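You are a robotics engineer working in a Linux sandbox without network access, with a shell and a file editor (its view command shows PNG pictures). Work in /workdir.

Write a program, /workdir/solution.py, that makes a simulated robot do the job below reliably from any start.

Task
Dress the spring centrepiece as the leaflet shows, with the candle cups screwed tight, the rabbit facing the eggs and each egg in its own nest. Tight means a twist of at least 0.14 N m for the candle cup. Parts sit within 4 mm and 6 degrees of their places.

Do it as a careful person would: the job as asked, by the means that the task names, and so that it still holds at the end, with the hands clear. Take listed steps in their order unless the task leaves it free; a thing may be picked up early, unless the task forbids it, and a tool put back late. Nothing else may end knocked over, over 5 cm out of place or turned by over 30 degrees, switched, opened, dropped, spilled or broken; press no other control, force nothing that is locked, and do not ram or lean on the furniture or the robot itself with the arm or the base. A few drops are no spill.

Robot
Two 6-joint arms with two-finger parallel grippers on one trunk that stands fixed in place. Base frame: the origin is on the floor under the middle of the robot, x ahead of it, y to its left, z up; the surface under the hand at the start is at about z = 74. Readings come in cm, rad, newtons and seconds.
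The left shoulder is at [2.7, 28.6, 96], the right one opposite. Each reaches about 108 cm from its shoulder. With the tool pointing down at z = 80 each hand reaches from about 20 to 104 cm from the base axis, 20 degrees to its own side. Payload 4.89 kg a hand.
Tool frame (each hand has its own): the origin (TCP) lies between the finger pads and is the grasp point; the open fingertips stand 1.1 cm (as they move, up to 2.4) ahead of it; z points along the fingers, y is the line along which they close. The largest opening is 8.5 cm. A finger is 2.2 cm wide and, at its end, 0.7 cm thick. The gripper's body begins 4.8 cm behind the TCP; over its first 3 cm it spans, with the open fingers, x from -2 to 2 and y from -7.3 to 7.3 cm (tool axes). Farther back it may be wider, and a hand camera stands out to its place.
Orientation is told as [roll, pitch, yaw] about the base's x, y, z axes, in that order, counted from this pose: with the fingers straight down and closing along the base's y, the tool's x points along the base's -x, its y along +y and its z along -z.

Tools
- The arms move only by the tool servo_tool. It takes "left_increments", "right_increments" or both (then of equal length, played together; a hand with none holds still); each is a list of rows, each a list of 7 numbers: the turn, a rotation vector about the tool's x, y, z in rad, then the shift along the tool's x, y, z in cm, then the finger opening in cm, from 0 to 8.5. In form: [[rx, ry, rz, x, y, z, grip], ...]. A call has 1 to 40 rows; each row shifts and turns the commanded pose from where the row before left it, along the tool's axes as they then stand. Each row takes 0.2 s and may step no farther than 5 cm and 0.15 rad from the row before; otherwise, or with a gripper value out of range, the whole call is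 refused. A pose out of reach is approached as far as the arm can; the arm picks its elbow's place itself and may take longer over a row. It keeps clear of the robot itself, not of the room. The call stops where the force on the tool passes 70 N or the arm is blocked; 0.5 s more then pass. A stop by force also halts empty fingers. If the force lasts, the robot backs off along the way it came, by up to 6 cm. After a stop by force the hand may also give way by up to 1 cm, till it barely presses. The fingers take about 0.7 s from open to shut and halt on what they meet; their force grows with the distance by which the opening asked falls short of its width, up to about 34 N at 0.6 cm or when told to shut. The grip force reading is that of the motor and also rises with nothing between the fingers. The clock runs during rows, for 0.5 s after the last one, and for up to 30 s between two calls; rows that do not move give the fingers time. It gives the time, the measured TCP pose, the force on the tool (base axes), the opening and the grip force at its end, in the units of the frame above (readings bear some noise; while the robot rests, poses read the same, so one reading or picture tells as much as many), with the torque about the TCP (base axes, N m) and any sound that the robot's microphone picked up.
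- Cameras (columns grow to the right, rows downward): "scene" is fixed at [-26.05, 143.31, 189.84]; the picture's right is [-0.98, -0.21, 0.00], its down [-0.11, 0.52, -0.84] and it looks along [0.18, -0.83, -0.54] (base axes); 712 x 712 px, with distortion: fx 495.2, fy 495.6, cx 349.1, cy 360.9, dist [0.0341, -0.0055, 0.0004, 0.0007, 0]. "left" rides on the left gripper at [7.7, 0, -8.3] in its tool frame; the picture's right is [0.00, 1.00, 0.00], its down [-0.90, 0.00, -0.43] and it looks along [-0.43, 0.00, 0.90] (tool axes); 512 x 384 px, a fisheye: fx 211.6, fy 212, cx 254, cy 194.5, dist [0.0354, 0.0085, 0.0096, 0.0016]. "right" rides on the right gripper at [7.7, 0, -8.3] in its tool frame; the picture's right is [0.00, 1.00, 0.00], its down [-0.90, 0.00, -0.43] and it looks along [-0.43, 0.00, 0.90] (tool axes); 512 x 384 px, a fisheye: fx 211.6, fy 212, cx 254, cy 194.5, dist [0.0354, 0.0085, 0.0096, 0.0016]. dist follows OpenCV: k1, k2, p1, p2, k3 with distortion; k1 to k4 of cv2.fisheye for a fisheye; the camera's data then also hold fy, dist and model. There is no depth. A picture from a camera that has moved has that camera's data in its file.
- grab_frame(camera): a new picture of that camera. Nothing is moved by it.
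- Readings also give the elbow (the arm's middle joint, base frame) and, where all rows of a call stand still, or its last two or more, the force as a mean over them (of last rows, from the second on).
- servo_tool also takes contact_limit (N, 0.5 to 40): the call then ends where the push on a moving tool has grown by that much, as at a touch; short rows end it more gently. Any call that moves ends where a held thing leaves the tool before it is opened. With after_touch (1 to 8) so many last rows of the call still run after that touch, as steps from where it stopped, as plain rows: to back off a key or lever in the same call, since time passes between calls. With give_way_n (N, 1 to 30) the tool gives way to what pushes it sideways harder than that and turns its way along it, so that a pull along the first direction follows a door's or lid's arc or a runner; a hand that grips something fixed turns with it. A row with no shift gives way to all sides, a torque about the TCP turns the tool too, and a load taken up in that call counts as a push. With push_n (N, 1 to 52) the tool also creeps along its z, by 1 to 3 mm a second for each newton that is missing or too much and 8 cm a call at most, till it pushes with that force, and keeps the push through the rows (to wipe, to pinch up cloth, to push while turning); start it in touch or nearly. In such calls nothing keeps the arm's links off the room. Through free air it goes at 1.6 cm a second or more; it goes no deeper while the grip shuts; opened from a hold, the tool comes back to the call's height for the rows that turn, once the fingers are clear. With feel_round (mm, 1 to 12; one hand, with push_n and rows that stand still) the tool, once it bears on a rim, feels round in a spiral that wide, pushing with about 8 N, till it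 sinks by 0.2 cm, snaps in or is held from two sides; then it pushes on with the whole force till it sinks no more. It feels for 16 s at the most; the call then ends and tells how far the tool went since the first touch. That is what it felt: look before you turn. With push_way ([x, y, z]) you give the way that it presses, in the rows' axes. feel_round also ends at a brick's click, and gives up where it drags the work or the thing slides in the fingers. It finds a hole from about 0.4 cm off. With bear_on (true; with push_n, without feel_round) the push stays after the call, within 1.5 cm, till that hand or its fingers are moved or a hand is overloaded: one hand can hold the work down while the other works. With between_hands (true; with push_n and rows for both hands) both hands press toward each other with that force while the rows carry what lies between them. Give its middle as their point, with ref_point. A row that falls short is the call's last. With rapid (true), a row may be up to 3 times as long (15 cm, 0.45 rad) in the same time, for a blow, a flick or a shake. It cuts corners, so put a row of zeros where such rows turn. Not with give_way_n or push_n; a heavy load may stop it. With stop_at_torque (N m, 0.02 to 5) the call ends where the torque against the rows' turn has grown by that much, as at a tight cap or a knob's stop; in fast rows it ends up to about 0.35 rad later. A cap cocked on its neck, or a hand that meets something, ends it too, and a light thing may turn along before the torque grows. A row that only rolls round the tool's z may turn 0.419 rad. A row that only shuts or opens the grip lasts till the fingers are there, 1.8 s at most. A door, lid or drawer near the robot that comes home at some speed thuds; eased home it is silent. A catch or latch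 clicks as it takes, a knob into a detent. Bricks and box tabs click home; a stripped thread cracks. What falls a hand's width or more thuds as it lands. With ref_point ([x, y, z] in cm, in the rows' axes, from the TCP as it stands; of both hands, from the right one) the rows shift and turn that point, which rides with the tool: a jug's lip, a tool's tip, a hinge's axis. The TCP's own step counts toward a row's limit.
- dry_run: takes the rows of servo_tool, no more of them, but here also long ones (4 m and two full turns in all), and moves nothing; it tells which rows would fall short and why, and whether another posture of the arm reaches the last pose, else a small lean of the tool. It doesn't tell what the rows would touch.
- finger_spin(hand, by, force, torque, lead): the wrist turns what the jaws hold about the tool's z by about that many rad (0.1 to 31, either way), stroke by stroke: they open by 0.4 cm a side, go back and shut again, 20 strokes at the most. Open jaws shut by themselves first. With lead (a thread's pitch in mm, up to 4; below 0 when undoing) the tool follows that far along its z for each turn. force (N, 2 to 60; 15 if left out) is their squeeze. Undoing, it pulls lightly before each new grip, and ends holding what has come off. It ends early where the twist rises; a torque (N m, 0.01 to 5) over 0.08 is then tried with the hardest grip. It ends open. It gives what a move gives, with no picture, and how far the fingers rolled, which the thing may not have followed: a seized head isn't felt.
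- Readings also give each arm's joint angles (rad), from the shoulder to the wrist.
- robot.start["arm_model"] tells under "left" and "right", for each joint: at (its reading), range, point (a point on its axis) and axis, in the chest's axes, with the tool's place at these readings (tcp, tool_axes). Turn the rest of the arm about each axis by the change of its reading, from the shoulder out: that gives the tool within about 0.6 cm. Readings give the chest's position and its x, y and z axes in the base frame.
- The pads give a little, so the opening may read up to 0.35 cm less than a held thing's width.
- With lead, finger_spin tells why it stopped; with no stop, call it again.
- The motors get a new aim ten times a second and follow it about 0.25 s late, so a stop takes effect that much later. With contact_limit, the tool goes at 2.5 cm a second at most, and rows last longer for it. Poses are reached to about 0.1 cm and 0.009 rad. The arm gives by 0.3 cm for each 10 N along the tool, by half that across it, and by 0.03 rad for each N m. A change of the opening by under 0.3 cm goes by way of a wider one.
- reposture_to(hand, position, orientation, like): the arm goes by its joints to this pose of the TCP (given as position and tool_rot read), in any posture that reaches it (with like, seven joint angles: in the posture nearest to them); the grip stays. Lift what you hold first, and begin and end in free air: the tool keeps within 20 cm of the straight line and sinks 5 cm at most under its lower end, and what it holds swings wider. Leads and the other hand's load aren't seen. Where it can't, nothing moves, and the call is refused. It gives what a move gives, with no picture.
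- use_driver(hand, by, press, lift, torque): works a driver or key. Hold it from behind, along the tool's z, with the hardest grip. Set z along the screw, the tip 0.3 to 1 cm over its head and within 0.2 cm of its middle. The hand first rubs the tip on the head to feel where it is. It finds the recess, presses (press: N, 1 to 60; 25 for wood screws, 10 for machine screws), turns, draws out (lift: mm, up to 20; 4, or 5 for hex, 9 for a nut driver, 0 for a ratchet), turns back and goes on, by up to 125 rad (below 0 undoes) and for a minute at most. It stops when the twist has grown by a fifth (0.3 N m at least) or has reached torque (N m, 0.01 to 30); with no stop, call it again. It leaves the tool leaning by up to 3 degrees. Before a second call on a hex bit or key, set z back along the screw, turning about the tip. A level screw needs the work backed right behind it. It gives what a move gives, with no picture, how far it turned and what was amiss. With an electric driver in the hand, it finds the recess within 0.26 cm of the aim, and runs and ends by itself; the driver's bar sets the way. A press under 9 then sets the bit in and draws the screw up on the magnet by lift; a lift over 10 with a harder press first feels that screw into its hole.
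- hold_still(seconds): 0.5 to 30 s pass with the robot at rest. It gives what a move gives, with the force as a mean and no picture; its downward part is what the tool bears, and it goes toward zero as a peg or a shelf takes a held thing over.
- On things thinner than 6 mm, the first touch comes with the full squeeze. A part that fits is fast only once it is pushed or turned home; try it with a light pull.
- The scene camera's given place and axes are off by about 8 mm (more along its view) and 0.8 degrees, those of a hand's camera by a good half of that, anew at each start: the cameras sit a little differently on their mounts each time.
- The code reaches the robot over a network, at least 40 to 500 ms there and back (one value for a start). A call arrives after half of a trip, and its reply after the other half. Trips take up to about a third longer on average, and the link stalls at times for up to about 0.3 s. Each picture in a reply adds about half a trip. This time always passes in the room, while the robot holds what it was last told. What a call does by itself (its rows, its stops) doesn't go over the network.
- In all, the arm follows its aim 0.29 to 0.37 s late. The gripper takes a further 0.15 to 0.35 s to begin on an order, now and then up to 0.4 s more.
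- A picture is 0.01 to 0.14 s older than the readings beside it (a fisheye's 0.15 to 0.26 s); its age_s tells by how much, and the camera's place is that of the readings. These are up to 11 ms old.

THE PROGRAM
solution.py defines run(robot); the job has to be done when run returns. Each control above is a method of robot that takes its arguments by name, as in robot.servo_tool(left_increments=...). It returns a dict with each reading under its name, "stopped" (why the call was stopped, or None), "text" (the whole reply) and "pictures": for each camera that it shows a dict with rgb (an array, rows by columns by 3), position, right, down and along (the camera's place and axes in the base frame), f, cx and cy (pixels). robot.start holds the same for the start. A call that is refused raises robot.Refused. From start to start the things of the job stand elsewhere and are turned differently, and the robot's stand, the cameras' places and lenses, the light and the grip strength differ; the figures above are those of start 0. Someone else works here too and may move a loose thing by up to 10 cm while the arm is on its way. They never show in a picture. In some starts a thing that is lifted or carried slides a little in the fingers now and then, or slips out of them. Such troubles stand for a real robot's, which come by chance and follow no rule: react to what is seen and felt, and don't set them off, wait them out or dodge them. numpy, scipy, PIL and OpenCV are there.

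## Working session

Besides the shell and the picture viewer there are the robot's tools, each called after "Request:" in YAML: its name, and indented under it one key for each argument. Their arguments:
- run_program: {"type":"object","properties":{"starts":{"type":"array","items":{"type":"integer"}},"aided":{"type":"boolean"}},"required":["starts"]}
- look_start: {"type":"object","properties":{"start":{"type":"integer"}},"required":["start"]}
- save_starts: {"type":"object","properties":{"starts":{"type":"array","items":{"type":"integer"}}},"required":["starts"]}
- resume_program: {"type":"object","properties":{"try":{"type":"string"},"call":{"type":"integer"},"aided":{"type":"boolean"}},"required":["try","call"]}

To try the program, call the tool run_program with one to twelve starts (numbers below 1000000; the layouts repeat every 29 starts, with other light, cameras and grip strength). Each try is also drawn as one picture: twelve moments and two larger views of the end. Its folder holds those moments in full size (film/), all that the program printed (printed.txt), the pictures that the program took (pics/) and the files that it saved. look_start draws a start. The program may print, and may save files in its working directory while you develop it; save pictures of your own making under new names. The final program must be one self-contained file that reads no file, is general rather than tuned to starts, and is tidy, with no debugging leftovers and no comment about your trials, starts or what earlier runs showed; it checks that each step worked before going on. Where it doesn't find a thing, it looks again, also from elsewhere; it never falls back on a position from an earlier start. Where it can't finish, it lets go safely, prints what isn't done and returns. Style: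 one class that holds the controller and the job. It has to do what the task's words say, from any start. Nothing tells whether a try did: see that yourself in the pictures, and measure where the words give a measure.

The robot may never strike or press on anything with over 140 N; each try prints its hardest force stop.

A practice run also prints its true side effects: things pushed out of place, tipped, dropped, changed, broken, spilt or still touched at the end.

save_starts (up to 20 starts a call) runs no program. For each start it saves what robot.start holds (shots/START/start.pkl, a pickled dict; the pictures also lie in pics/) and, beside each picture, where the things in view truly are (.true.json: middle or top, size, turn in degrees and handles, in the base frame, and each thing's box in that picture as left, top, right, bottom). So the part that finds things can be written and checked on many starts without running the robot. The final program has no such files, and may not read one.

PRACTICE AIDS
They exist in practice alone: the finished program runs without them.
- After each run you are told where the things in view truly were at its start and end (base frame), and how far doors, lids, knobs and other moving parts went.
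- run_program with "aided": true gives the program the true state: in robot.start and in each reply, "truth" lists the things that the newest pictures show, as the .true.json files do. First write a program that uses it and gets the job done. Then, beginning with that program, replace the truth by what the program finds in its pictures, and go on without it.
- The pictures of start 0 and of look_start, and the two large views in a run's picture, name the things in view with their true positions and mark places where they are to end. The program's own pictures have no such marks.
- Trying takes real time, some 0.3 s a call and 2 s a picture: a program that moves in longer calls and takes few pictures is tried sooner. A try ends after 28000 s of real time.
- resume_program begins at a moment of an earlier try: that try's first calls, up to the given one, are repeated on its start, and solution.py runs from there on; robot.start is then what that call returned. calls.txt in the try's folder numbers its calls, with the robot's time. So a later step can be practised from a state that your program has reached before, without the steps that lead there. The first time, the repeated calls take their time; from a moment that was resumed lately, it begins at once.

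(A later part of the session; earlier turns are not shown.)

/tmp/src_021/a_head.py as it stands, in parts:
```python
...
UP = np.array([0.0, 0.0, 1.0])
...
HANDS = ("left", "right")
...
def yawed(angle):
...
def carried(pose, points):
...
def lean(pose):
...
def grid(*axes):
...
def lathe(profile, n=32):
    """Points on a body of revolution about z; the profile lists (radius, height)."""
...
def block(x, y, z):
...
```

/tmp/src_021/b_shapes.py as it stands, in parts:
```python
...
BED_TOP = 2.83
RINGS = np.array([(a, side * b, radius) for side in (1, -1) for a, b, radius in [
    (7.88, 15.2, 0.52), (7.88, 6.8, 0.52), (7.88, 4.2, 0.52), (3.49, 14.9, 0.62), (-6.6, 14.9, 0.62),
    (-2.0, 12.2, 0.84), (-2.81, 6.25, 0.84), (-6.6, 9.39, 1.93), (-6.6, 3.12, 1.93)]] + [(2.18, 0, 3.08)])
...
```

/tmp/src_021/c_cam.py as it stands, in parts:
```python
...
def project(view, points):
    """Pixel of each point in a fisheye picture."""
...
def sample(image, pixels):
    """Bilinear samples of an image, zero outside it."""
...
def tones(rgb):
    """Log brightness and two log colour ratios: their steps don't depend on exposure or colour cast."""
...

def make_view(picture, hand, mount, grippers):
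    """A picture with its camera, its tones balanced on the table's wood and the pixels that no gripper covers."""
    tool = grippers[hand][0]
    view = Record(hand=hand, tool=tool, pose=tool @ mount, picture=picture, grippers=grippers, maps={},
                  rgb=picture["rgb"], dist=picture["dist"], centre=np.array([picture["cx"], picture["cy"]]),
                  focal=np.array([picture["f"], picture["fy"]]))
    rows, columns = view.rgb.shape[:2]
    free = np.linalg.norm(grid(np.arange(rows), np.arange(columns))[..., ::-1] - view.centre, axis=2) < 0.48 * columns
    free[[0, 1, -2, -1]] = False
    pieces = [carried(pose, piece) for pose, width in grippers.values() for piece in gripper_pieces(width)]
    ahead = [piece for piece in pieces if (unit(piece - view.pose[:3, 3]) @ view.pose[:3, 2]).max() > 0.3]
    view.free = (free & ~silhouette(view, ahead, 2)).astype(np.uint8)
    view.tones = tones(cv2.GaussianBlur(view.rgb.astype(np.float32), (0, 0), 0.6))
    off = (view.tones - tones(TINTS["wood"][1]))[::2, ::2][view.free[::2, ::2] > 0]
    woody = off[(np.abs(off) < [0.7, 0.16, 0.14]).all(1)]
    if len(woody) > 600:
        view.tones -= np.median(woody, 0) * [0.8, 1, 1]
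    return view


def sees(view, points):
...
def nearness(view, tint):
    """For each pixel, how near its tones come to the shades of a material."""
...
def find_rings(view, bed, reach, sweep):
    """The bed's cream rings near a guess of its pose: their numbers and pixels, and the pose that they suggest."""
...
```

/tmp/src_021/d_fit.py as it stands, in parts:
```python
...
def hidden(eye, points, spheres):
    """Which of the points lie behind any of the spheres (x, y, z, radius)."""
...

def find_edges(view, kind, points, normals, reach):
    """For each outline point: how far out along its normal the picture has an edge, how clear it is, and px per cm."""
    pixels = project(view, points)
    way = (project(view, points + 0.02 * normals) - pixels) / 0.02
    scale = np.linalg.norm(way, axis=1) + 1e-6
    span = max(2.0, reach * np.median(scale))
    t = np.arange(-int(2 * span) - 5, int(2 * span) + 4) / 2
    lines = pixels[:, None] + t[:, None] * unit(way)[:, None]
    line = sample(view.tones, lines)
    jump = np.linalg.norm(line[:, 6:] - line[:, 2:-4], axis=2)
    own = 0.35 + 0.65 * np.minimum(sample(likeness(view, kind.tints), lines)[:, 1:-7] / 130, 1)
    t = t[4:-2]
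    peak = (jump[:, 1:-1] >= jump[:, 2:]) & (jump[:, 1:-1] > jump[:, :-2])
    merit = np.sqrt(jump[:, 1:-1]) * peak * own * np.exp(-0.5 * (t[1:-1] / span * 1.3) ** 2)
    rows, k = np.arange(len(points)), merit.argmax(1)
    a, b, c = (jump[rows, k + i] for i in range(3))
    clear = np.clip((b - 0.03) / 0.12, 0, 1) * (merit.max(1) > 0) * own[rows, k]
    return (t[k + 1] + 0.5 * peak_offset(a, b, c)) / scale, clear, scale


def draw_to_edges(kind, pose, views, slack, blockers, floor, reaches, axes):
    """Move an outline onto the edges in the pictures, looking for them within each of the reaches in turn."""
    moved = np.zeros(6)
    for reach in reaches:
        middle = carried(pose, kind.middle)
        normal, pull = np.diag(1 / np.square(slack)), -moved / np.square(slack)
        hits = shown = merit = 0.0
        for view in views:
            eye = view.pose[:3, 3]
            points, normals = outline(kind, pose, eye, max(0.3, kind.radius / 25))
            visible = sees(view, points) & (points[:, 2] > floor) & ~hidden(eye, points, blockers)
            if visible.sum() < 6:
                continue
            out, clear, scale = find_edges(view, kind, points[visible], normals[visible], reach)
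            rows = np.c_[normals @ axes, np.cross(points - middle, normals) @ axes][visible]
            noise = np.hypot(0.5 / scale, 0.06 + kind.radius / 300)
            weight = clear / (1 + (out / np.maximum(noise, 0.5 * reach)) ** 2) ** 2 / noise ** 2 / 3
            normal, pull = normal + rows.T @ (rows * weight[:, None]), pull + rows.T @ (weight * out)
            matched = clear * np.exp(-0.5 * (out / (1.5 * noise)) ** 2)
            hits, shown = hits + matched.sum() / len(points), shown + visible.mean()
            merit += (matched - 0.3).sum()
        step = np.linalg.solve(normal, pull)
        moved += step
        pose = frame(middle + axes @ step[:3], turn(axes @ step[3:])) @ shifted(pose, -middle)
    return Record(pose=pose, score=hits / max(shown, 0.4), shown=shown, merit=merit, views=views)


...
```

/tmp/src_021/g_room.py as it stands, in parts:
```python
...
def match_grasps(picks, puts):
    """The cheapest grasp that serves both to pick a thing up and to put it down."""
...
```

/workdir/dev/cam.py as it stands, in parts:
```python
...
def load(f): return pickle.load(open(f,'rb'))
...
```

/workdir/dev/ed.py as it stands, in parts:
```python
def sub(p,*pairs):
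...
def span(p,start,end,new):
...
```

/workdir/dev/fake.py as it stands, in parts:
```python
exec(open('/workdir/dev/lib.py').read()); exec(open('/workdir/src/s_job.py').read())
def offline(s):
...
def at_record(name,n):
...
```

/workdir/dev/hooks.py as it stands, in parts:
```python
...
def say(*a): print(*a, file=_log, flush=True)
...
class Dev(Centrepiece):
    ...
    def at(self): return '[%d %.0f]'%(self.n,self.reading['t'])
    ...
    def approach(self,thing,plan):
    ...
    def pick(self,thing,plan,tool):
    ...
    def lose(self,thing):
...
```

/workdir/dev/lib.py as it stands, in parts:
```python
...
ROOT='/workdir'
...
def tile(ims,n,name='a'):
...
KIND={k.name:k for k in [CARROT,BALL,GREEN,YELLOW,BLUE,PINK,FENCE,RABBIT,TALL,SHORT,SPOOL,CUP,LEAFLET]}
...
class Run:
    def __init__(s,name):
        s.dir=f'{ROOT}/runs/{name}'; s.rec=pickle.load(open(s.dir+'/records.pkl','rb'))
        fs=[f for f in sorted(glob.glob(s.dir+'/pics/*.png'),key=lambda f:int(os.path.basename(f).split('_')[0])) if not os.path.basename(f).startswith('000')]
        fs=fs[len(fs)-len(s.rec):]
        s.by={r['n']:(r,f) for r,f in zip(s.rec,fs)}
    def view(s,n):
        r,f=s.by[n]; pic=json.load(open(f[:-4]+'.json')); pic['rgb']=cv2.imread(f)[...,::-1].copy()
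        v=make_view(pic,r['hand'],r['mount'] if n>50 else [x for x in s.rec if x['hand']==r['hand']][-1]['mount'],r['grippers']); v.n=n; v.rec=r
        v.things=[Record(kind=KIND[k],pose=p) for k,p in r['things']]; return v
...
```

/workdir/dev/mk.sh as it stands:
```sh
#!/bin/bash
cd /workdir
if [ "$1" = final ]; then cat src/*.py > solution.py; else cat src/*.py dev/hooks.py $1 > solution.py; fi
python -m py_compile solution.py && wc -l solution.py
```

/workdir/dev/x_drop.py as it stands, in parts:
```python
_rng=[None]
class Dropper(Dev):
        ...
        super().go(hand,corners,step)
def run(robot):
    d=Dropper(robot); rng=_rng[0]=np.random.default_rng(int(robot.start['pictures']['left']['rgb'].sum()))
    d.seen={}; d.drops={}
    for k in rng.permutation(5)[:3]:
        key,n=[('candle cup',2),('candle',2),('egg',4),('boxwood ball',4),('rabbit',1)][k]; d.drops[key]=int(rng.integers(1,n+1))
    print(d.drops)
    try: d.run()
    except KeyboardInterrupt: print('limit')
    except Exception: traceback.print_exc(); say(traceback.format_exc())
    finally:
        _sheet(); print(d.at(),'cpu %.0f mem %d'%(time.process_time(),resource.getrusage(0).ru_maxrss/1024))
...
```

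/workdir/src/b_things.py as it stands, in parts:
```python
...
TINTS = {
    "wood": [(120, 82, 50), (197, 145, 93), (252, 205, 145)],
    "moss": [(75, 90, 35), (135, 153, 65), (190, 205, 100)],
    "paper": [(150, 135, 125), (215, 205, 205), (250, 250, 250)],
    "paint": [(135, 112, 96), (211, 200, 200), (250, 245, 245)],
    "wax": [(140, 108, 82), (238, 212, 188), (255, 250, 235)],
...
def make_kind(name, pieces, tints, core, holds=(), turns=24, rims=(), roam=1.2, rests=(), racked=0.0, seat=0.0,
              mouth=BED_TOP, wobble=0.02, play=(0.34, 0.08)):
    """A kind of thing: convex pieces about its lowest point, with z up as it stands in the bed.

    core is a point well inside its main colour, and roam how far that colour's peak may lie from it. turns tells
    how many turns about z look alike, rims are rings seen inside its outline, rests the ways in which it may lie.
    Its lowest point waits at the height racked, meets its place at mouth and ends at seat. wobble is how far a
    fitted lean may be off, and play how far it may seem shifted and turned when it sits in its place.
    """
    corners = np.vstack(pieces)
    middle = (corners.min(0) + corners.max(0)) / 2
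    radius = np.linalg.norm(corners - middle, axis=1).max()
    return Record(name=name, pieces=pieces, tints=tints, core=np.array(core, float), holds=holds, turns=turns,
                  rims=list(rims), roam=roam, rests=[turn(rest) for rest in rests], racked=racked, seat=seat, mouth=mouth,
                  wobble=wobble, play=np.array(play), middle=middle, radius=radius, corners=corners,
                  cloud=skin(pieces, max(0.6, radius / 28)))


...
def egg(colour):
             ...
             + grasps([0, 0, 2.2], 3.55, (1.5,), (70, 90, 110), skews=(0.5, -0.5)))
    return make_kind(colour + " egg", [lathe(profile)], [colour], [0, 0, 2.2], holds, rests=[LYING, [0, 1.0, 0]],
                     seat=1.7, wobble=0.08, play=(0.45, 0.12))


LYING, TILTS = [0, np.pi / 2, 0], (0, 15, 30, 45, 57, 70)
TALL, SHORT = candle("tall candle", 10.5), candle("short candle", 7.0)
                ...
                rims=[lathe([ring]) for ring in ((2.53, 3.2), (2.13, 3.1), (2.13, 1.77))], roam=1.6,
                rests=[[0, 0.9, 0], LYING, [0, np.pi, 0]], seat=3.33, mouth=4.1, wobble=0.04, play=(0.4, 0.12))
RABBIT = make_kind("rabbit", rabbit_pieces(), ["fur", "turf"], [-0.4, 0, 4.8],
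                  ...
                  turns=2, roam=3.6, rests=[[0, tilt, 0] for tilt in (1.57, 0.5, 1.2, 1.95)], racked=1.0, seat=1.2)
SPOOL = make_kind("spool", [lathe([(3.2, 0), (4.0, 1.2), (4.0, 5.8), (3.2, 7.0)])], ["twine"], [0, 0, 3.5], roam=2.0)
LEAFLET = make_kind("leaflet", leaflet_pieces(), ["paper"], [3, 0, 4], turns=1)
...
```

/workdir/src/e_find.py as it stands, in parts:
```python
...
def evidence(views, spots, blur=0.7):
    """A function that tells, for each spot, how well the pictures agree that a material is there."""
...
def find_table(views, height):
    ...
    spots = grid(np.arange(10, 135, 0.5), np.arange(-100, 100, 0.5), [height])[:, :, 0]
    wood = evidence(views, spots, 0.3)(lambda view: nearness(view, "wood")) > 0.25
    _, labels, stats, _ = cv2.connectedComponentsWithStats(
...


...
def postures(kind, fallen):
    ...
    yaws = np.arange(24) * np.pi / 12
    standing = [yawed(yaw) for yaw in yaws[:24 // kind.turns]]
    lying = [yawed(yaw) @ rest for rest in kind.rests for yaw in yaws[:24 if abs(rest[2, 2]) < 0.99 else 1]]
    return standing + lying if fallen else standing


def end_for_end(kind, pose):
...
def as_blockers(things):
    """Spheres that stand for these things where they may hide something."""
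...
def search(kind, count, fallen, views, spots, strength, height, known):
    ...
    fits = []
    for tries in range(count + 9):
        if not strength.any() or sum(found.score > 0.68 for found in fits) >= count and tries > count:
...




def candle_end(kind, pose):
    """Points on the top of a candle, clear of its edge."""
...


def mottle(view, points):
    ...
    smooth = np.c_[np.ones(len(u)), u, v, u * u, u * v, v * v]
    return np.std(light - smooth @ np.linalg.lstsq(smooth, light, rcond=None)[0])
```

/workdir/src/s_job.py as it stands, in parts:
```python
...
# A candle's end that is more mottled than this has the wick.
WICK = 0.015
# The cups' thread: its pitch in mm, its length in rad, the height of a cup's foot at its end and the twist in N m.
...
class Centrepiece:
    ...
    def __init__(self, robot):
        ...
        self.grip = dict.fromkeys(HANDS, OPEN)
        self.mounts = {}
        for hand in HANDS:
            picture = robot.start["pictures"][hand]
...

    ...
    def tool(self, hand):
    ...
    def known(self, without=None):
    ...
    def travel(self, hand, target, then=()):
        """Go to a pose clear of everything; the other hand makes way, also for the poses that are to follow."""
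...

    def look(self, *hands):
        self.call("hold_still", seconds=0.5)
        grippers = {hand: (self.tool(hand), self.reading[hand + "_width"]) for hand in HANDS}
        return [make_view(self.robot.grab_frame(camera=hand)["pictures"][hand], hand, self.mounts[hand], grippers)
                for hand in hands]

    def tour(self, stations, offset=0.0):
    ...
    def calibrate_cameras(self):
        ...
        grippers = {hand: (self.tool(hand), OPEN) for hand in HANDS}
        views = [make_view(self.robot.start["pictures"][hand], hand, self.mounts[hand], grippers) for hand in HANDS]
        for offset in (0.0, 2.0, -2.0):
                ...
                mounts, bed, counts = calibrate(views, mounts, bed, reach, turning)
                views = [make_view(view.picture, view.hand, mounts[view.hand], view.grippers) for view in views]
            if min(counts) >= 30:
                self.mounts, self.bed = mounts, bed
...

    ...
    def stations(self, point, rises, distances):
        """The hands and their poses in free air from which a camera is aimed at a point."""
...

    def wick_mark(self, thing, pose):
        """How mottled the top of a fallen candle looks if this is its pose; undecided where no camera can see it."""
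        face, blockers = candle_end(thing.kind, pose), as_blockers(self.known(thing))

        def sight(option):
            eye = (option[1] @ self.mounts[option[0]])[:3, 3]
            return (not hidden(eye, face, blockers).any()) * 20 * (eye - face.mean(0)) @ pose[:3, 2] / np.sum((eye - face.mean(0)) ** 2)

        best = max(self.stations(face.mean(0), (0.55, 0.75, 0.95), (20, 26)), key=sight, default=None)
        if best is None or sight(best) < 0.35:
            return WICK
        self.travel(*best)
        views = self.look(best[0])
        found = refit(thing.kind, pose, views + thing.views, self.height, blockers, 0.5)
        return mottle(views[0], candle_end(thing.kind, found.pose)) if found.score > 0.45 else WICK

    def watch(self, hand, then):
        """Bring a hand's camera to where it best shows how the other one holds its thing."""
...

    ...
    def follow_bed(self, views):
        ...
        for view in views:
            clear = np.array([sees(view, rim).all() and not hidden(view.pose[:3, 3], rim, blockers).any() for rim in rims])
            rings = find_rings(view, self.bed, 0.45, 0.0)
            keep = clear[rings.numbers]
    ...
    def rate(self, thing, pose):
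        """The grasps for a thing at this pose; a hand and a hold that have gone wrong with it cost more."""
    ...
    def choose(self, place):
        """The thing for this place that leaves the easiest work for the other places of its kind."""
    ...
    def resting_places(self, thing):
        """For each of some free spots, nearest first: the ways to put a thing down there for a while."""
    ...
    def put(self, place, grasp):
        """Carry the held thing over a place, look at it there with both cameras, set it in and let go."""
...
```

```bash
cd /workdir && cat > /tmp/v.py <<'E'
exec(open('/workdir/dev/fake.py').read())
ims=[]
for name in ('022_start63','022_start60','016_start5','021_start33'):
    R=Run(name); views=[R.view(r['n']) for r in R.rec[:16]]; views=[v for v in views if v.tool[2,3]>96]
    spots = grid(np.arange(10, 135, 0.5), np.arange(-100, 100, 0.5), [74.])[:, :, 0]
    ev=evidence(views, spots, 0.3); w=ev(lambda view: nearness(view, "wood"))
    rgb=np.dstack([ev(lambda v:v.rgb[...,k]) for k in range(3)])
    ims+=[rgb[::-1,::-1],np.dstack([w*255]*3)[::-1,::-1],np.dstack([(w>.25)*255]*3)[::-1,::-1]]
tile(ims,3)
import collections
S=collections.defaultdict(list); F=collections.defaultdict(list)
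for f in ('/tmp/m1.pkl','/tmp/m2.pkl'):
    for name,(LOG,T) in pickle.load(open(f,'rb')).items():
        for k,core in T:
            if core is not None: S[k].append(max((l[6],l[4]) for l in LOG if l[0]==k and np.linalg.norm(l[2]-core)<.01)[1])
        for l in LOG:
            if l[5]>.7 and not any(k==l[0] and c is not None and np.linalg.norm(l[2]-c)<2.5 for k,c in T): F[l[0]].append((round(l[4],2),name[4:],min((np.linalg.norm((l[2]-c)[:2]),k) for k,c in T if c is not None)[1]))
for k in S: print(k,np.sort(S[k])[:6],'median %.2f'%np.median(S[k]),'| false',sorted(F[k])[::-1][:5])
E
python /tmp/v.py
```

```text
spool [0.52 0.53 0.55 0.56 0.58 0.6 ] median 0.66 | false []
carrot [0.62 0.64 0.64 0.66 0.66 0.66] median 0.72 | false [(np.float64(0.41), 'start61', 'short candle'), (np.float64(0.38), 'start58', 'candle cup'), (np.float64(0.34), 'start39', 'green egg'), (np.float64(0.34), 'start28', 'green egg'), (np.float64(0.33), 'start61', 'candle cup')]
boxwood ball [0.69 0.69 0.7  0.71 0.71 0.72] median 0.82 | false [(np.float64(0.54), 'start28', 'boxwood ball'), (np.float64(0.52), 'start58', 'boxwood ball'), (np.float64(0.52), 'start53', 'boxwood ball'), (np.float64(0.5), 'start17', 'boxwood ball'), (np.float64(0.5), 'start12', 'boxwood ball')]
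green egg [0.88 0.89 0.9  0.9  0.9  0.9 ] median 0.94 | false [(np.float64(0.57), 'start63', 'boxwood ball'), (np.float64(0.53), 'start26', 'boxwood ball'), (np.float64(0.52), 'start0', 'boxwood ball'), (np.float64(0.49), 'start28', 'boxwood ball'), (np.float64(0.45), 'start7', 'boxwood ball')]
yellow egg [0.86 0.89 0.9  0.9  0.91 0.91] median 0.95 | false []
blue egg [0.9  0.91 0.92 0.93 0.94 0.94] median 0.95 | false []
pink egg [0.91 0.92 0.93 0.93 0.93 0.93] median 0.96 | false []
fence [0.84 0.85 0.85 0.85 0.85 0.85] median 0.91 | false [(np.float64(0.38), 'start58', 'spool'), (np.float64(0.37), 'start9', 'tall candle'), (np.float64(0.37), 'start24', 'spool'), (np.float64(0.37), 'start12', 'spool'), (np.float64(0.36), 'start63', 'spool')]
rabbit [0.65 0.67 0.67 0.68 0.7  0.7 ] median 0.78 | false []
tall candle [0.65 0.68 0.68 0.69 0.71 0.73] median 0.82 | false [(np.float64(0.55), 'start18', 'short candle'), (np.float64(0.54), 'start27', 'short candle'), (np.float64(0.54), 'start12', 'short candle'), (np.float64(0.53), 'start60', 'short candle'), (np.float64(0.53), 'start2', 'short candle')]
short candle [0.67 0.68 0.69 0.7  0.7  0.7 ] median 0.75 | false [(np.float64(0.68), 'start8', 'spool'), (np.float64(0.61), 'start8', 'spool'), (np.float64(0.6), 'start3', 'spool'), (np.float64(0.6), 'start15', 'spool'), (np.float64(0.58), 'start14', 'spool')]
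candle cup [0.51 0.54 0.55 0.55 0.56 0.56] median 0.63 | false [(np.float64(0.48), 'start60', 'short candle'), (np.float64(0.46), 'start60', 'short candle'), (np.float64(0.46), 'start60', 'short candle'), (np.float64(0.4), 'start60', 'short candle')]
```

View /workdir/dev/a.png

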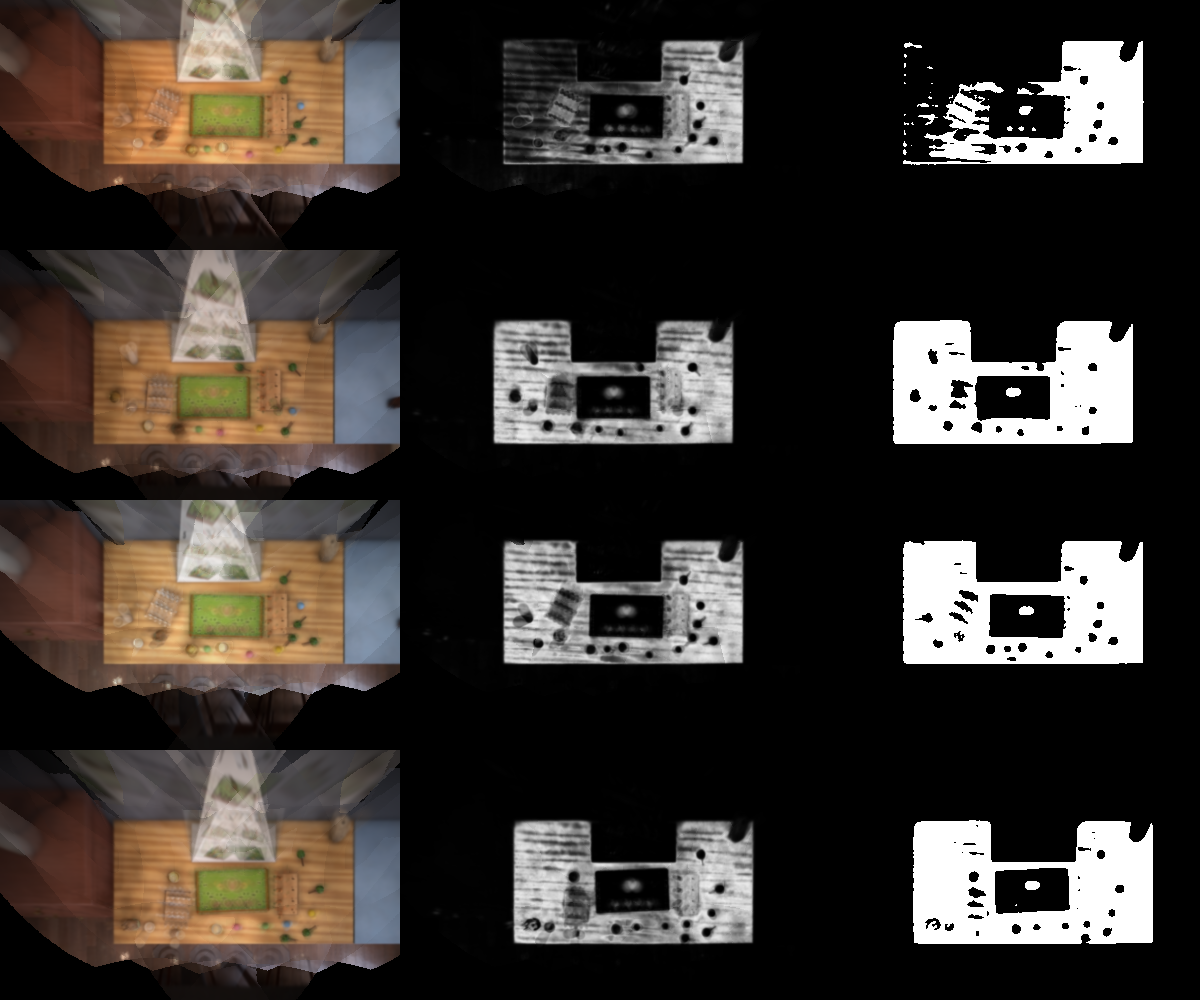

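```bash
cd /workdir && cat > /tmp/v.py <<'E'
exec(open('/workdir/dev/fake.py').read())
rows=[]
def bal(raw,free,its,win=(0.7,0.16,0.14)):
    off=(raw-tones(TINTS["wood"][1]))[::2,::2][free[::2,::2]>0]; c=np.zeros(3)
    for i in range(its):
        w=off[(np.abs(off-c)<win).all(1)]
        if len(w)>600: c=np.median(w,0)
    return c
for name in sorted(glob.glob('/workdir/runs/01[5-7]_*')+glob.glob('/workdir/runs/02*')):
    R=Run(os.path.basename(name)); ns=sorted(R.by); bed=[x for x in R.rec if x['n']>52][0]['bed']
    for n,side in ((ns[0],1),(ns[8],-1)):
        v=R.view(n); raw=tones(cv2.GaussianBlur(v.rgb.astype(np.float32),(0,0),.6))
        P=bed[:3,3]+block(np.arange(-15,25,.5),side*np.arange(25,42,.5),[0]); P=P[sees(v,P)]
        t=np.median(sample(raw,project(v,P)),0)-tones(TINTS['wood'][1])
        rows.append((os.path.basename(name),v.hand,t,bal(raw,v.free,1),bal(raw,v.free,4)))
T=np.array([r[2] for r in rows]); print(T.min(0),T.max(0),T.std(0),T.mean(0))
for r in sorted(rows,key=lambda r:-np.abs(r[2]-r[3])[1:].max())[:10]: print(*r)
print(max(np.abs(r[2]-r[4])[1:].max() for r in rows))
E
python /tmp/v.py
```

```text
[-0.29 -0.11 -0.06] [0.23 0.18 0.12] [0.09 0.05 0.03] [-0.07  0.01  0.01]
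017_start14 left [ 0.23 -0.09 -0.  ] [0.13 0.07 0.07] [0.06 0.1  0.08]
022_start63 left [0.01 0.18 0.05] [0.18 0.07 0.02] [-0.04  0.21  0.11]
022_start61 left [-0.14  0.16  0.12] [0.01 0.08 0.05] [-0.04  0.1   0.08]
021_start40 left [-0.04 -0.08 -0.06] [-0.12 -0.05  0.01] [-0.11 -0.05  0.01]
016_start5 left [ 0.11 -0.09 -0.05] [ 0.06 -0.06  0.  ] [ 0.07 -0.07  0.  ]
021_start30 left [ 0.02 -0.08 -0.03] [-0.02 -0.05  0.02] [-0.01 -0.05  0.02]
017_start17 left [-0.1   0.06  0.  ] [-0.04  0.07  0.04] [-0.08  0.09  0.05]
017_start18 left [ 0.01 -0.08 -0.03] [-0.06 -0.05  0.01] [-0.05 -0.05  0.01]
016_start9 left [-0.02 -0.   -0.  ] [-0.05  0.02  0.04] [-0.05  0.02  0.04]
017_start19 left [ 0.03  0.02 -0.02] [-0.    0.04  0.02] [-0.02  0.05  0.02]
0.19702262
```

```bash
cd /workdir && python - <<'E'
exec(open('dev/ed.py').read())
sub('src/c_cam.py',
('''def make_view(picture, hand, mount, grippers):
    """A picture with its camera, its tones balanced on the table's wood and the pixels that no gripper covers."""
''','''def make_view(picture, hand, mount, cast, grippers):
    """A picture with its camera, the pixels that no gripper covers and its tones without the camera's colour cast.

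    The given cast is refined on the table's wood, if enough of that is in sight.
    """
'''),
('''    woody = off[(np.abs(off) < [0.7, 0.16, 0.14]).all(1)]
    if len(woody) > 600:
        view.tones -= np.median(woody, 0) * [0.8, 1, 1]
''','''    woody = off[(np.abs(off - cast * [0, 1, 1]) < [0.7, 0.16, 0.14]).all(1)]
    view.cast = np.median(woody, 0) if len(woody) > 600 else cast
    view.tones -= view.cast * [0.8, 1, 1]
'''))
sub('src/d_fit.py',("score=hits / max(shown, 0.4),","score=hits / max(shown, 0.4) / kind.crisp,"))
sub('src/e_find.py',('nearness(view, "wood")) > 0.25','nearness(view, "wood")) > 0.15'),
('range(count + 9)','range(count + 14)'))
span('src/e_find.py','def candle_end(','NOTHING_HERE' if 0 else '    return np.std(light','''def candle_top(kind, pose):
    """Points on the top of a candle, clear of its edge."""
    disc = block(*[np.arange(-1.35, 1.36, 0.15)] * 2, [2 * kind.middle[2]])
    return carried(pose, disc[np.hypot(disc[:, 0], disc[:, 1]) < 1.4])


def mottle(view, points):
    """How far the brightness at these points of a face strays from smooth shading."""
    pixels = project(view, points)
    u, v = (pixels - pixels.mean(0)).T
    light, smooth = sample(view.tones[..., 0], pixels), np.c_[np.ones(len(u)), u, v, u * u, u * v, v * v]
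''')
sub('src/b_things.py',
('''wobble=0.02, play=(0.34, 0.08)):''','''wobble=0.02, play=(0.34, 0.08), crisp=1.0):'''),
('''how far it may seem shifted and turned when it sits in its place.
''','''how far it may seem shifted and turned when it sits in its place. crisp is
    below 1 if its outline shows less clearly than most.
'''),
('''play=np.array(play), middle=middle,''','''play=np.array(play), crisp=crisp, middle=middle,'''),
('''rests=[[0, 0.9, 0], LYING, [0, np.pi, 0]], seat=3.33, mouth=4.1, wobble=0.04, play=(0.4, 0.12))''','''rests=[[0, 0.9, 0], LYING], seat=3.33, mouth=4.1, wobble=0.04, play=(0.4, 0.12), crisp=0.82)'''),
('''["twine"], [0, 0, 3.5], roam=2.0)''','''["twine"], [0, 0, 3.5], roam=2.0,
                  crisp=0.8)'''),
('''rests=[LYING, [0, 1.0, 0]],''','''rests=[[0, 1.74, 0], [0, 1.0, 0]],'''))
sub('src/e_find.py',
('''    lying = [yawed(yaw) @ rest for rest in kind.rests for yaw in yaws[:24 if abs(rest[2, 2]) < 0.99 else 1]]
    return standing + lying if fallen else standing
''','''    return standing + [yawed(yaw) @ rest for rest in kind.rests for yaw in yaws if fallen]
'''))
sub('src/s_job.py',
('''        self.mounts = {}
''','''        self.mounts, self.casts = {}, dict.fromkeys(HANDS, np.zeros(3))
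'''),
('''    def look(self, *hands):
''','''    def view(self, picture, hand, grippers):
        return make_view(picture, hand, self.mounts[hand], self.casts[hand], grippers)

    def look(self, *hands):
'''),
('''        return [make_view(self.robot.grab_frame(camera=hand)["pictures"][hand], hand, self.mounts[hand], grippers)
                for hand in hands]
''','''        return [self.view(self.robot.grab_frame(camera=hand)["pictures"][hand], hand, grippers) for hand in hands]
'''),
('''views = [make_view(self.robot.start["pictures"][hand], hand, self.mounts[hand], grippers) for hand in HANDS]''','''views = [self.view(self.robot.start["pictures"][hand], hand, grippers) for hand in HANDS]'''),
('''                views = [make_view(view.picture, view.hand, mounts[view.hand], view.grippers) for view in views]
''','''                self.casts = {hand: np.median([view.cast for view in views if view.hand == hand], 0) for hand in HANDS}
                views = [make_view(view.picture, view.hand, mounts[view.hand], self.casts[view.hand], view.grippers)
                         for view in views]
'''),
('''            clear = np.array([sees(view, rim).all() and not hidden(view.pose[:3, 3], rim, blockers).any() for rim in rims])
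''','''            eye = view.pose[:3, 3]
            clear = np.array([facing(eye, rim, UP) > 0.012 and sees(view, rim).all() and not hidden(eye, rim, blockers).any()
                              for rim in rims])
'''))
span('src/s_job.py','    def wick_mark(','    def watch(','''    def wick_mark(self, thing, pose):
        """How mottled the top of a fallen candle looks if this is its pose; undecided if no camera can see it."""
        top, blockers, axis = candle_top(thing.kind, pose), as_blockers(self.known(thing)), pose[:3, 2]

        def sight(station):
            eye = (station[1] @ self.mounts[station[0]])[:3, 3]
            return facing(eye, top, axis) * (not hidden(eye, top, blockers).any())

        best = max(self.stations(top.mean(0), (0.55, 0.75, 0.95), (20, 26)), key=sight, default=None)
        if best is None or sight(best) < 0.018:
            return WICK
        self.travel(*best)
        view, = self.look(best[0])
        return min(mottle(view, top + by * axis) for by in np.arange(-1.5, 1.6, 0.25))

''')
sub('src/d_fit.py',('''def find_edges(''','''def facing(eye, points, normal):
    """How large a flat patch looks from the eye: the cosine of its slant over its distance."""
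    ray = eye - points.mean(0)
    return ray @ normal / (ray @ ray)


def find_edges('''))
sub('dev/lib.py',
("""[-1]['mount'],r['grippers']); v.n=n""","""[-1]['mount'],s.cast(r['hand']) if cast is None else cast,r['grippers']); v.n=n"""),
("    def view(s,n):\n","""    def cast(s,hand):
        if hand not in s.casts:
            c=np.zeros(3)
            for _ in range(2): c=np.median([s.view(r['n'],c).cast for r in s.rec[:16] if r['hand']==hand],0)
            s.casts[hand]=c
        return s.casts[hand]
    def view(s,n,cast=None):
"""),("        s.dir=f'{ROOT}/runs/{name}';","        s.casts={}; s.dir=f'{ROOT}/runs/{name}';"))
E
sed -n '/def candle_top/,$p' src/e_find.py
cat > /tmp/v.py <<'E'
exec(open('/workdir/dev/fake.py').read())
np.set_printoptions(precision=3)
a=[];t=[]
for s in range(58,64):
    R=Run(f'022_start{s}'); W,L=pickle.load(open(R.dir+'/wick.pkl','rb')); print(s,R.cast('left'),R.cast('right'))
    for n,name,pose,top in W:
        v=R.view(n); p=[x.pose for x in v.things if x.kind.name==name][0]
        if p[:3,2]@pose[:3,2]<0: p=end_for_end(KIND[name],p)
        f=candle_top(KIND[name],p); a.append(min(mottle(v,f+by*p[:3,2]) for by in np.arange(-1.5,1.6,.25))); t.append(top); print('   ',n,top,'%.4f %.3f'%(a[-1],facing(v.pose[:3,3],f,p[:3,2])))
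a=np.array(a);t=np.array(t); print(np.sort(a[t]),np.sort(a[~t]))
# bed alarms
for name in ['022_start58','022_start61','022_start62','017_start13']:
    R=Run(name); ns=[n for n in sorted(R.by) if R.by[n][0]['held']]
    for a,b in list(zip(ns[::2],ns[1::2]))[:8]:
        c=at_record(name,a); vs=[R.view(a),R.view(b)]; b0=c.bed; 
        rims=[carried(c.bed, lathe([(radius + 0.4, BED_TOP)], 6) + [x, y, 0]) for x, y, radius in RINGS]; bl=as_blockers(c.known()); out=[]
        for v in vs:
            e=v.pose[:3,3]; got=find_rings(v,c.bed,.45,0).numbers
            out+=[(facing(e,r,UP),k in got) for k,r in enumerate(rims) if sees(v,r).all() and not hidden(e,r,bl).any()]
        out=np.array(out).reshape(-1,2)
        print(name,a,[ '%d/%d'%(out[(out[:,0]>lo)&(out[:,0]<=hi),1].sum(),((out[:,0]>lo)&(out[:,0]<=hi)).sum()) for lo,hi in ((0,.006),(.006,.009),(.009,.012),(.012,.016),(.016,1))])
E
python /tmp/v.py
```

```text
def candle_top(kind, pose):
    """Points on the top of a candle, clear of its edge."""
    disc = block(*[np.arange(-1.35, 1.36, 0.15)] * 2, [2 * kind.middle[2]])
    return carried(pose, disc[np.hypot(disc[:, 0], disc[:, 1]) < 1.4])


def mottle(view, points):
    """How far the brightness at these points of a face strays from smooth shading."""
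    pixels = project(view, points)
    u, v = (pixels - pixels.mean(0)).T
    light, smooth = sample(view.tones[..., 0], pixels), np.c_[np.ones(len(u)), u, v, u * u, u * v, v * v]
    return np.std(light - smooth @ np.linalg.lstsq(smooth, light, rcond=None)[0])
58 [0.025 0.006 0.036] [-0.142  0.072  0.024]
59 [-0.157  0.13   0.081] [-0.304  0.061  0.049]
    78 True 0.0823 0.037
    81 False 0.0131 0.041
    109 True 0.0516 0.032
    113 False 0.0068 0.028
60 [-0.179  0.079  0.029] [-0.158  0.065  0.001]
    102 True 0.0471 0.041
    105 False 0.0073 0.030
    133 True 0.0435 0.036
    136 False 0.0087 0.038
61 [-0.083  0.097  0.081] [-0.09   0.034  0.035]
    84 True 0.0592 0.043
    88 False 0.0112 0.032
    115 True 0.0880 0.043
    118 False 0.0141 0.043
62 [-0.111  0.018  0.016] [-0.11   0.023 -0.005]
    79 True 0.0615 0.041
    82 False 0.0115 0.029
    112 False 0.0139 0.032
    115 True 0.0572 0.030
63 [0.02  0.179 0.077] [-0.086  0.04   0.02 ]
    102 False 0.0111 0.042
    105 True 0.0845 0.042
[0.043 0.047 0.052 0.057 0.059 0.062 0.082 0.084 0.088] [0.007 0.007 0.009 0.011 0.011 0.011 0.013 0.014 0.014]
022_start58 61 ['0/19', '0/0', '0/0', '0/0', '0/0']
022_start58 93 ['0/0', '0/0', '0/0', '0/0', '5/5']
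022_start58 111 ['0/4', '0/1', '0/0', '0/0', '3/3']
022_start58 129 ['0/0', '0/3', '1/5', '4/4', '9/9']
022_start61 68 ['0/0', '0/0', '3/3', '2/2', '3/3']
022_start61 98 ['0/0', '1/3', '2/2', '1/2', '0/0']
022_start61 129 ['0/8', '0/6', '0/0', '0/0', '0/0']
022_start61 161 ['0/0', '0/0', '0/0', '0/0', '0/0']
022_start61 179 ['0/0', '0/0', '3/3', '2/3', '19/19']
022_start62 60 ['0/0', '0/0', '0/0', '0/0', '0/0']
022_start62 93 ['0/0', '1/2', '2/2', '5/5', '10/10']
022_start62 125 ['0/8', '0/9', '1/1', '0/0', '0/0']
022_start62 157 ['0/8', '0/0', '0/0', '0/0', '0/0']
022_start62 185 ['0/0', '0/0', '1/1', '5/7', '18/20']
017_start13 60 ['0/0', '0/0', '0/0', '2/2', '29/29']
017_start13 65 ['0/0', '0/0', '0/0', '2/2', '29/29']
017_start13 90 ['0/0', '0/0', '0/0', '2/2', '22/24']
017_start13 95 ['0/0', '0/0', '0/0', '1/2', '23/24']
017_start13 119 ['0/0', '0/0', '0/0', '2/3', '19/19']
017_start13 137 ['0/0', '0/0', '0/0', '3/3', '16/18']
017_start13 142 ['0/0', '0/0', '0/0', '3/3', '16/17']
017_start13 159 ['0/0', '0/0', '0/0', '0/0', '17/17']
```

```bash
cd /workdir && sed -i 's/^WICK = 0.015/WICK = 0.026/' src/s_job.py && export OMP_NUM_THREADS=1 OPENBLAS_NUM_THREADS=1; (python dev/t_margin.py /tmp/m1.pkl runs/016_* runs/017_* runs/015_* > /tmp/m1.txt 2>&1 & python dev/t_margin.py /tmp/m2.pkl runs/02[012]_* > /tmp/m2.txt 2>&1; wait); cat /tmp/m1.txt /tmp/m2.txt
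cat > dev/t_stats.py <<'E'
import collections,pickle,numpy as np,sys
np.set_printoptions(precision=2)
S=collections.defaultdict(list); F=collections.defaultdict(list)
for f in sys.argv[1:]:
    for name,(LOG,T) in pickle.load(open(f,'rb')).items():
        for k,core in T:
            if core is not None: S[k].append(max((l[6],l[4]) for l in LOG if l[0]==k and np.linalg.norm(l[2]-core)<.01)[1])
        for l in LOG:
            if l[5]>.7 and not any(k==l[0] and c is not None and np.linalg.norm(l[2]-c)<2.5 for k,c in T): F[l[0]].append((float(round(l[4],2)),name[9:],min((np.linalg.norm((l[2]-c)[:2]),k) for k,c in T if c is not None)[1]))
for k in S: print(k,np.sort(S[k])[:6],'median %.2f'%np.median(S[k]),'| false',sorted(F[k])[::-1][:4])
E
python dev/t_stats.py /tmp/m1.pkl /tmp/m2.pkl
```

```text
Still running in the background as job /tmp/bash_jobs.1000/e30185a5e558 (pid 7492).
```

```bash
cat /tmp/bash_jobs.1000/e30185a5e558/stdout /tmp/bash_jobs.1000/e30185a5e558/stderr
```

```text
016_start0 missing [] table [ 52.5 -72. ] [114.5  48. ] 24 s 51
016_start12 missing [] table [ 47.5 -62. ] [109.5  58. ] 26 s 37
016_start2 missing [] table [ 38. -67.] [99.5 53. ] 24 s 37
016_start5 missing [] table [ 52.5 -72. ] [114.5  48. ] 23 s 36
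016_start6 missing [] table [ 52.5 -72. ] [114.5  48. ] 26 s 50
016_start7 missing [] table [ 47.5 -67. ] [109.5  53. ] 24 s 50
016_start8 missing [] table [ 37.5 -62. ] [99.5 58. ] 23 s 47
016_start9 missing [] table [ 37.5 -67. ] [99.5 53. ] 24 s 38
017_start13 missing [] table [ 47.5 -67. ] [109.5  53. ] 22 s 35
017_start14 missing [] table [ 43. -77.] [104.5  43. ] 24 s 39
017_start15 missing [] table [ 42.5 -67. ] [104.5  53. ] 22 s 39
017_start16 missing [] table [ 37.5 -57. ] [99.5 63. ] 28 s 49
017_start17 missing [] table [ 37.5 -77. ] [99.5 43. ] 22 s 47
017_start18 missing [] table [ 38. -62.] [99.5 58. ] 29 s 50
017_start19 missing [] table [ 52.5 -72. ] [114.5  48. ] 22 s 46
017_start20 missing [] table [ 47.5 -67. ] [109.5  53. ] 26 s 53
015_start1 missing [] table [ 37.5 -57. ] [99.5 63. ] 22 s 36
015_start3 missing [] table [ 47.5 -77. ] [109.5  43. ] 23 s 36
020_start21 missing [] table [ 47.5 -67. ] [109.5  53. ] 21 s 35
020_start22 missing [] table [ 42.5 -67. ] [104.5  53. ] 24 s 36
020_start23 missing [] table [ 47.5 -72. ] [109.5  48. ] 22 s 37
020_start24 missing [] table [ 42.5 -77. ] [104.5  43. ] 25 s 37
020_start25 missing [] table [ 42.5 -67. ] [104.5  53.5] 39 s 59
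020_start26 missing [] table [ 33. -72.] [94.5 48. ] 21 s 34
021_start27 missing [] table [ 47.5 -62. ] [109.5  58. ] 27 s 48
021_start28 missing [] table [ 48. -72.] [109.5  48. ] 27 s 49
021_start30 missing [] table [ 38. -57.] [99.5 63. ] 23 s 48
021_start33 missing [] table [ 37.5 -77. ] [99.5 43. ] 38 s 49
021_start37 missing [] table [ 38. -62.] [99.5 58.5] 22 s 35
021_start39 missing [] table [ 47.5 -62. ] [109.5  58. ] 22 s 47
021_start40 missing [] table [ 47.5 -57. ] [109.5  63. ] 22 s 35
021_start53 missing [] table [ 42.5 -77. ] [104.5  43. ] 23 s 48
022_start58 missing [] table [ 52.5 -72. ] [114.5  48. ] 25 s 52
022_start59 missing [] table [ 37.5 -57. ] [99.5 63. ] 19 s 33
022_start60 missing [] table [ 38. -67.] [99.5 53. ] 39 s 65
022_start61 missing [] table [ 47.5 -77. ] [109.5  43. ] 24 s 46
022_start62 missing [] table [ 37.5 -77. ] [99.5 43. ] 37 s 46
022_start63 missing [] table [ 52.5 -72. ] [114.5  48. ] 25 s 36
spool [0.72 0.75 0.76 0.77 0.77 0.78] median 0.83 | false []
carrot [0.63 0.63 0.65 0.65 0.66 0.67] median 0.73 | false [(0.42, '30', 'blue egg'), (0.4, '61', 'short candle'), (0.37, '58', 'candle cup'), (0.37, '37', 'candle cup')]
boxwood ball [0.63 0.7  0.7  0.71 0.71 0.72] median 0.82 | false [(0.55, '28', 'boxwood ball'), (0.51, '53', 'boxwood ball'), (0.5, '58', 'boxwood ball'), (0.5, '17', 'boxwood ball')]
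green egg [0.9  0.9  0.9  0.91 0.91 0.91] median 0.94 | false [(0.57, '63', 'boxwood ball'), (0.52, '26', 'boxwood ball'), (0.51, '28', 'boxwood ball'), (0.46, '7', 'boxwood ball')]
yellow egg [0.86 0.89 0.89 0.91 0.91 0.91] median 0.95 | false []
blue egg [0.9  0.91 0.92 0.92 0.93 0.94] median 0.95 | false []
pink egg [0.9  0.92 0.93 0.93 0.93 0.94] median 0.96 | false []
fence [0.84 0.84 0.85 0.85 0.85 0.85] median 0.91 | false [(0.45, '12', 'spool'), (0.41, '24', 'spool'), (0.38, '9', 'tall candle'), (0.38, '58', 'spool')]
rabbit [0.65 0.66 0.67 0.67 0.69 0.71] median 0.78 | false [(0.35, '37', 'rabbit')]
tall candle [0.66 0.68 0.68 0.69 0.71 0.73] median 0.83 | false [(0.55, '18', 'short candle'), (0.54, '60', 'short candle'), (0.54, '27', 'short candle'), (0.54, '2', 'short candle')]
short candle [0.68 0.68 0.69 0.7  0.71 0.71] median 0.76 | false [(0.62, '8', 'spool'), (0.62, '33', 'spool'), (0.62, '15', 'spool'), (0.61, '3', 'spool')]
candle cup [0.56 0.66 0.67 0.69 0.69 0.69] median 0.78 | false []
```

```bash
cd /workdir && python - <<'E'
s=open('dev/x_drop.py').read()
s=s.replace("def run(robot):\n    d=Dropper(robot)","""class Mixer(Dropper):
    laid=()
    def wick_mark(self,thing,pose):
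        n=self.n; m=super().wick_mark(thing,pose)
        say(self.at(),'WICK',thing.kind.name,'top' if pose[:3,2]@getattr(thing,'true',UP)>0 else 'bottom','%.4f'%m,'looked' if self.n>n else 'unseen')
        return m
    def fill(self,place):
        if place.kind in (TALL,SHORT) and place.kind.name not in self.laid:
            self.laid+=(place.kind.name,); thing=self.choose(place); rng=_rng[0]
            picks=self.rate(thing,thing.pose); opts=[]
            for number,rests in zip(range(3),self.resting_places(thing)):
                for rest in rests:
                    if lean(rest.pose)>1:
                        p=match_grasps(picks,self.rate(thing,self.bed@rest.pose)); p.place=rest
                        if p.cost<9: opts.append(p)
            if opts:
                p=opts[rng.integers(len(opts))]; p.hold=thing.kind.holds[p.number]
                say(self.at(),'DROP by laying',thing.kind.name,p.hand,p.cost,(self.bed@p.place.pose)[:3,3])
                tool=self.approach(thing,p)
                if tool is not None:
                    self.pick(thing,p,tool); self.put(p.place,p.put)
                    thing.true=thing.pose[:3,2].copy(); self.lose(thing)
        super().fill(place)
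def run(robot):
    d=Mixer(robot)""")
s=s.replace("for k in rng.permutation(5)[:3]:","for k in rng.permutation([2,3,4])[:2]:")
open('dev/x_mix.py','w').write(s)
E
dev/mk.sh dev/x_mix.py
```

```text
1883 solution.py
```

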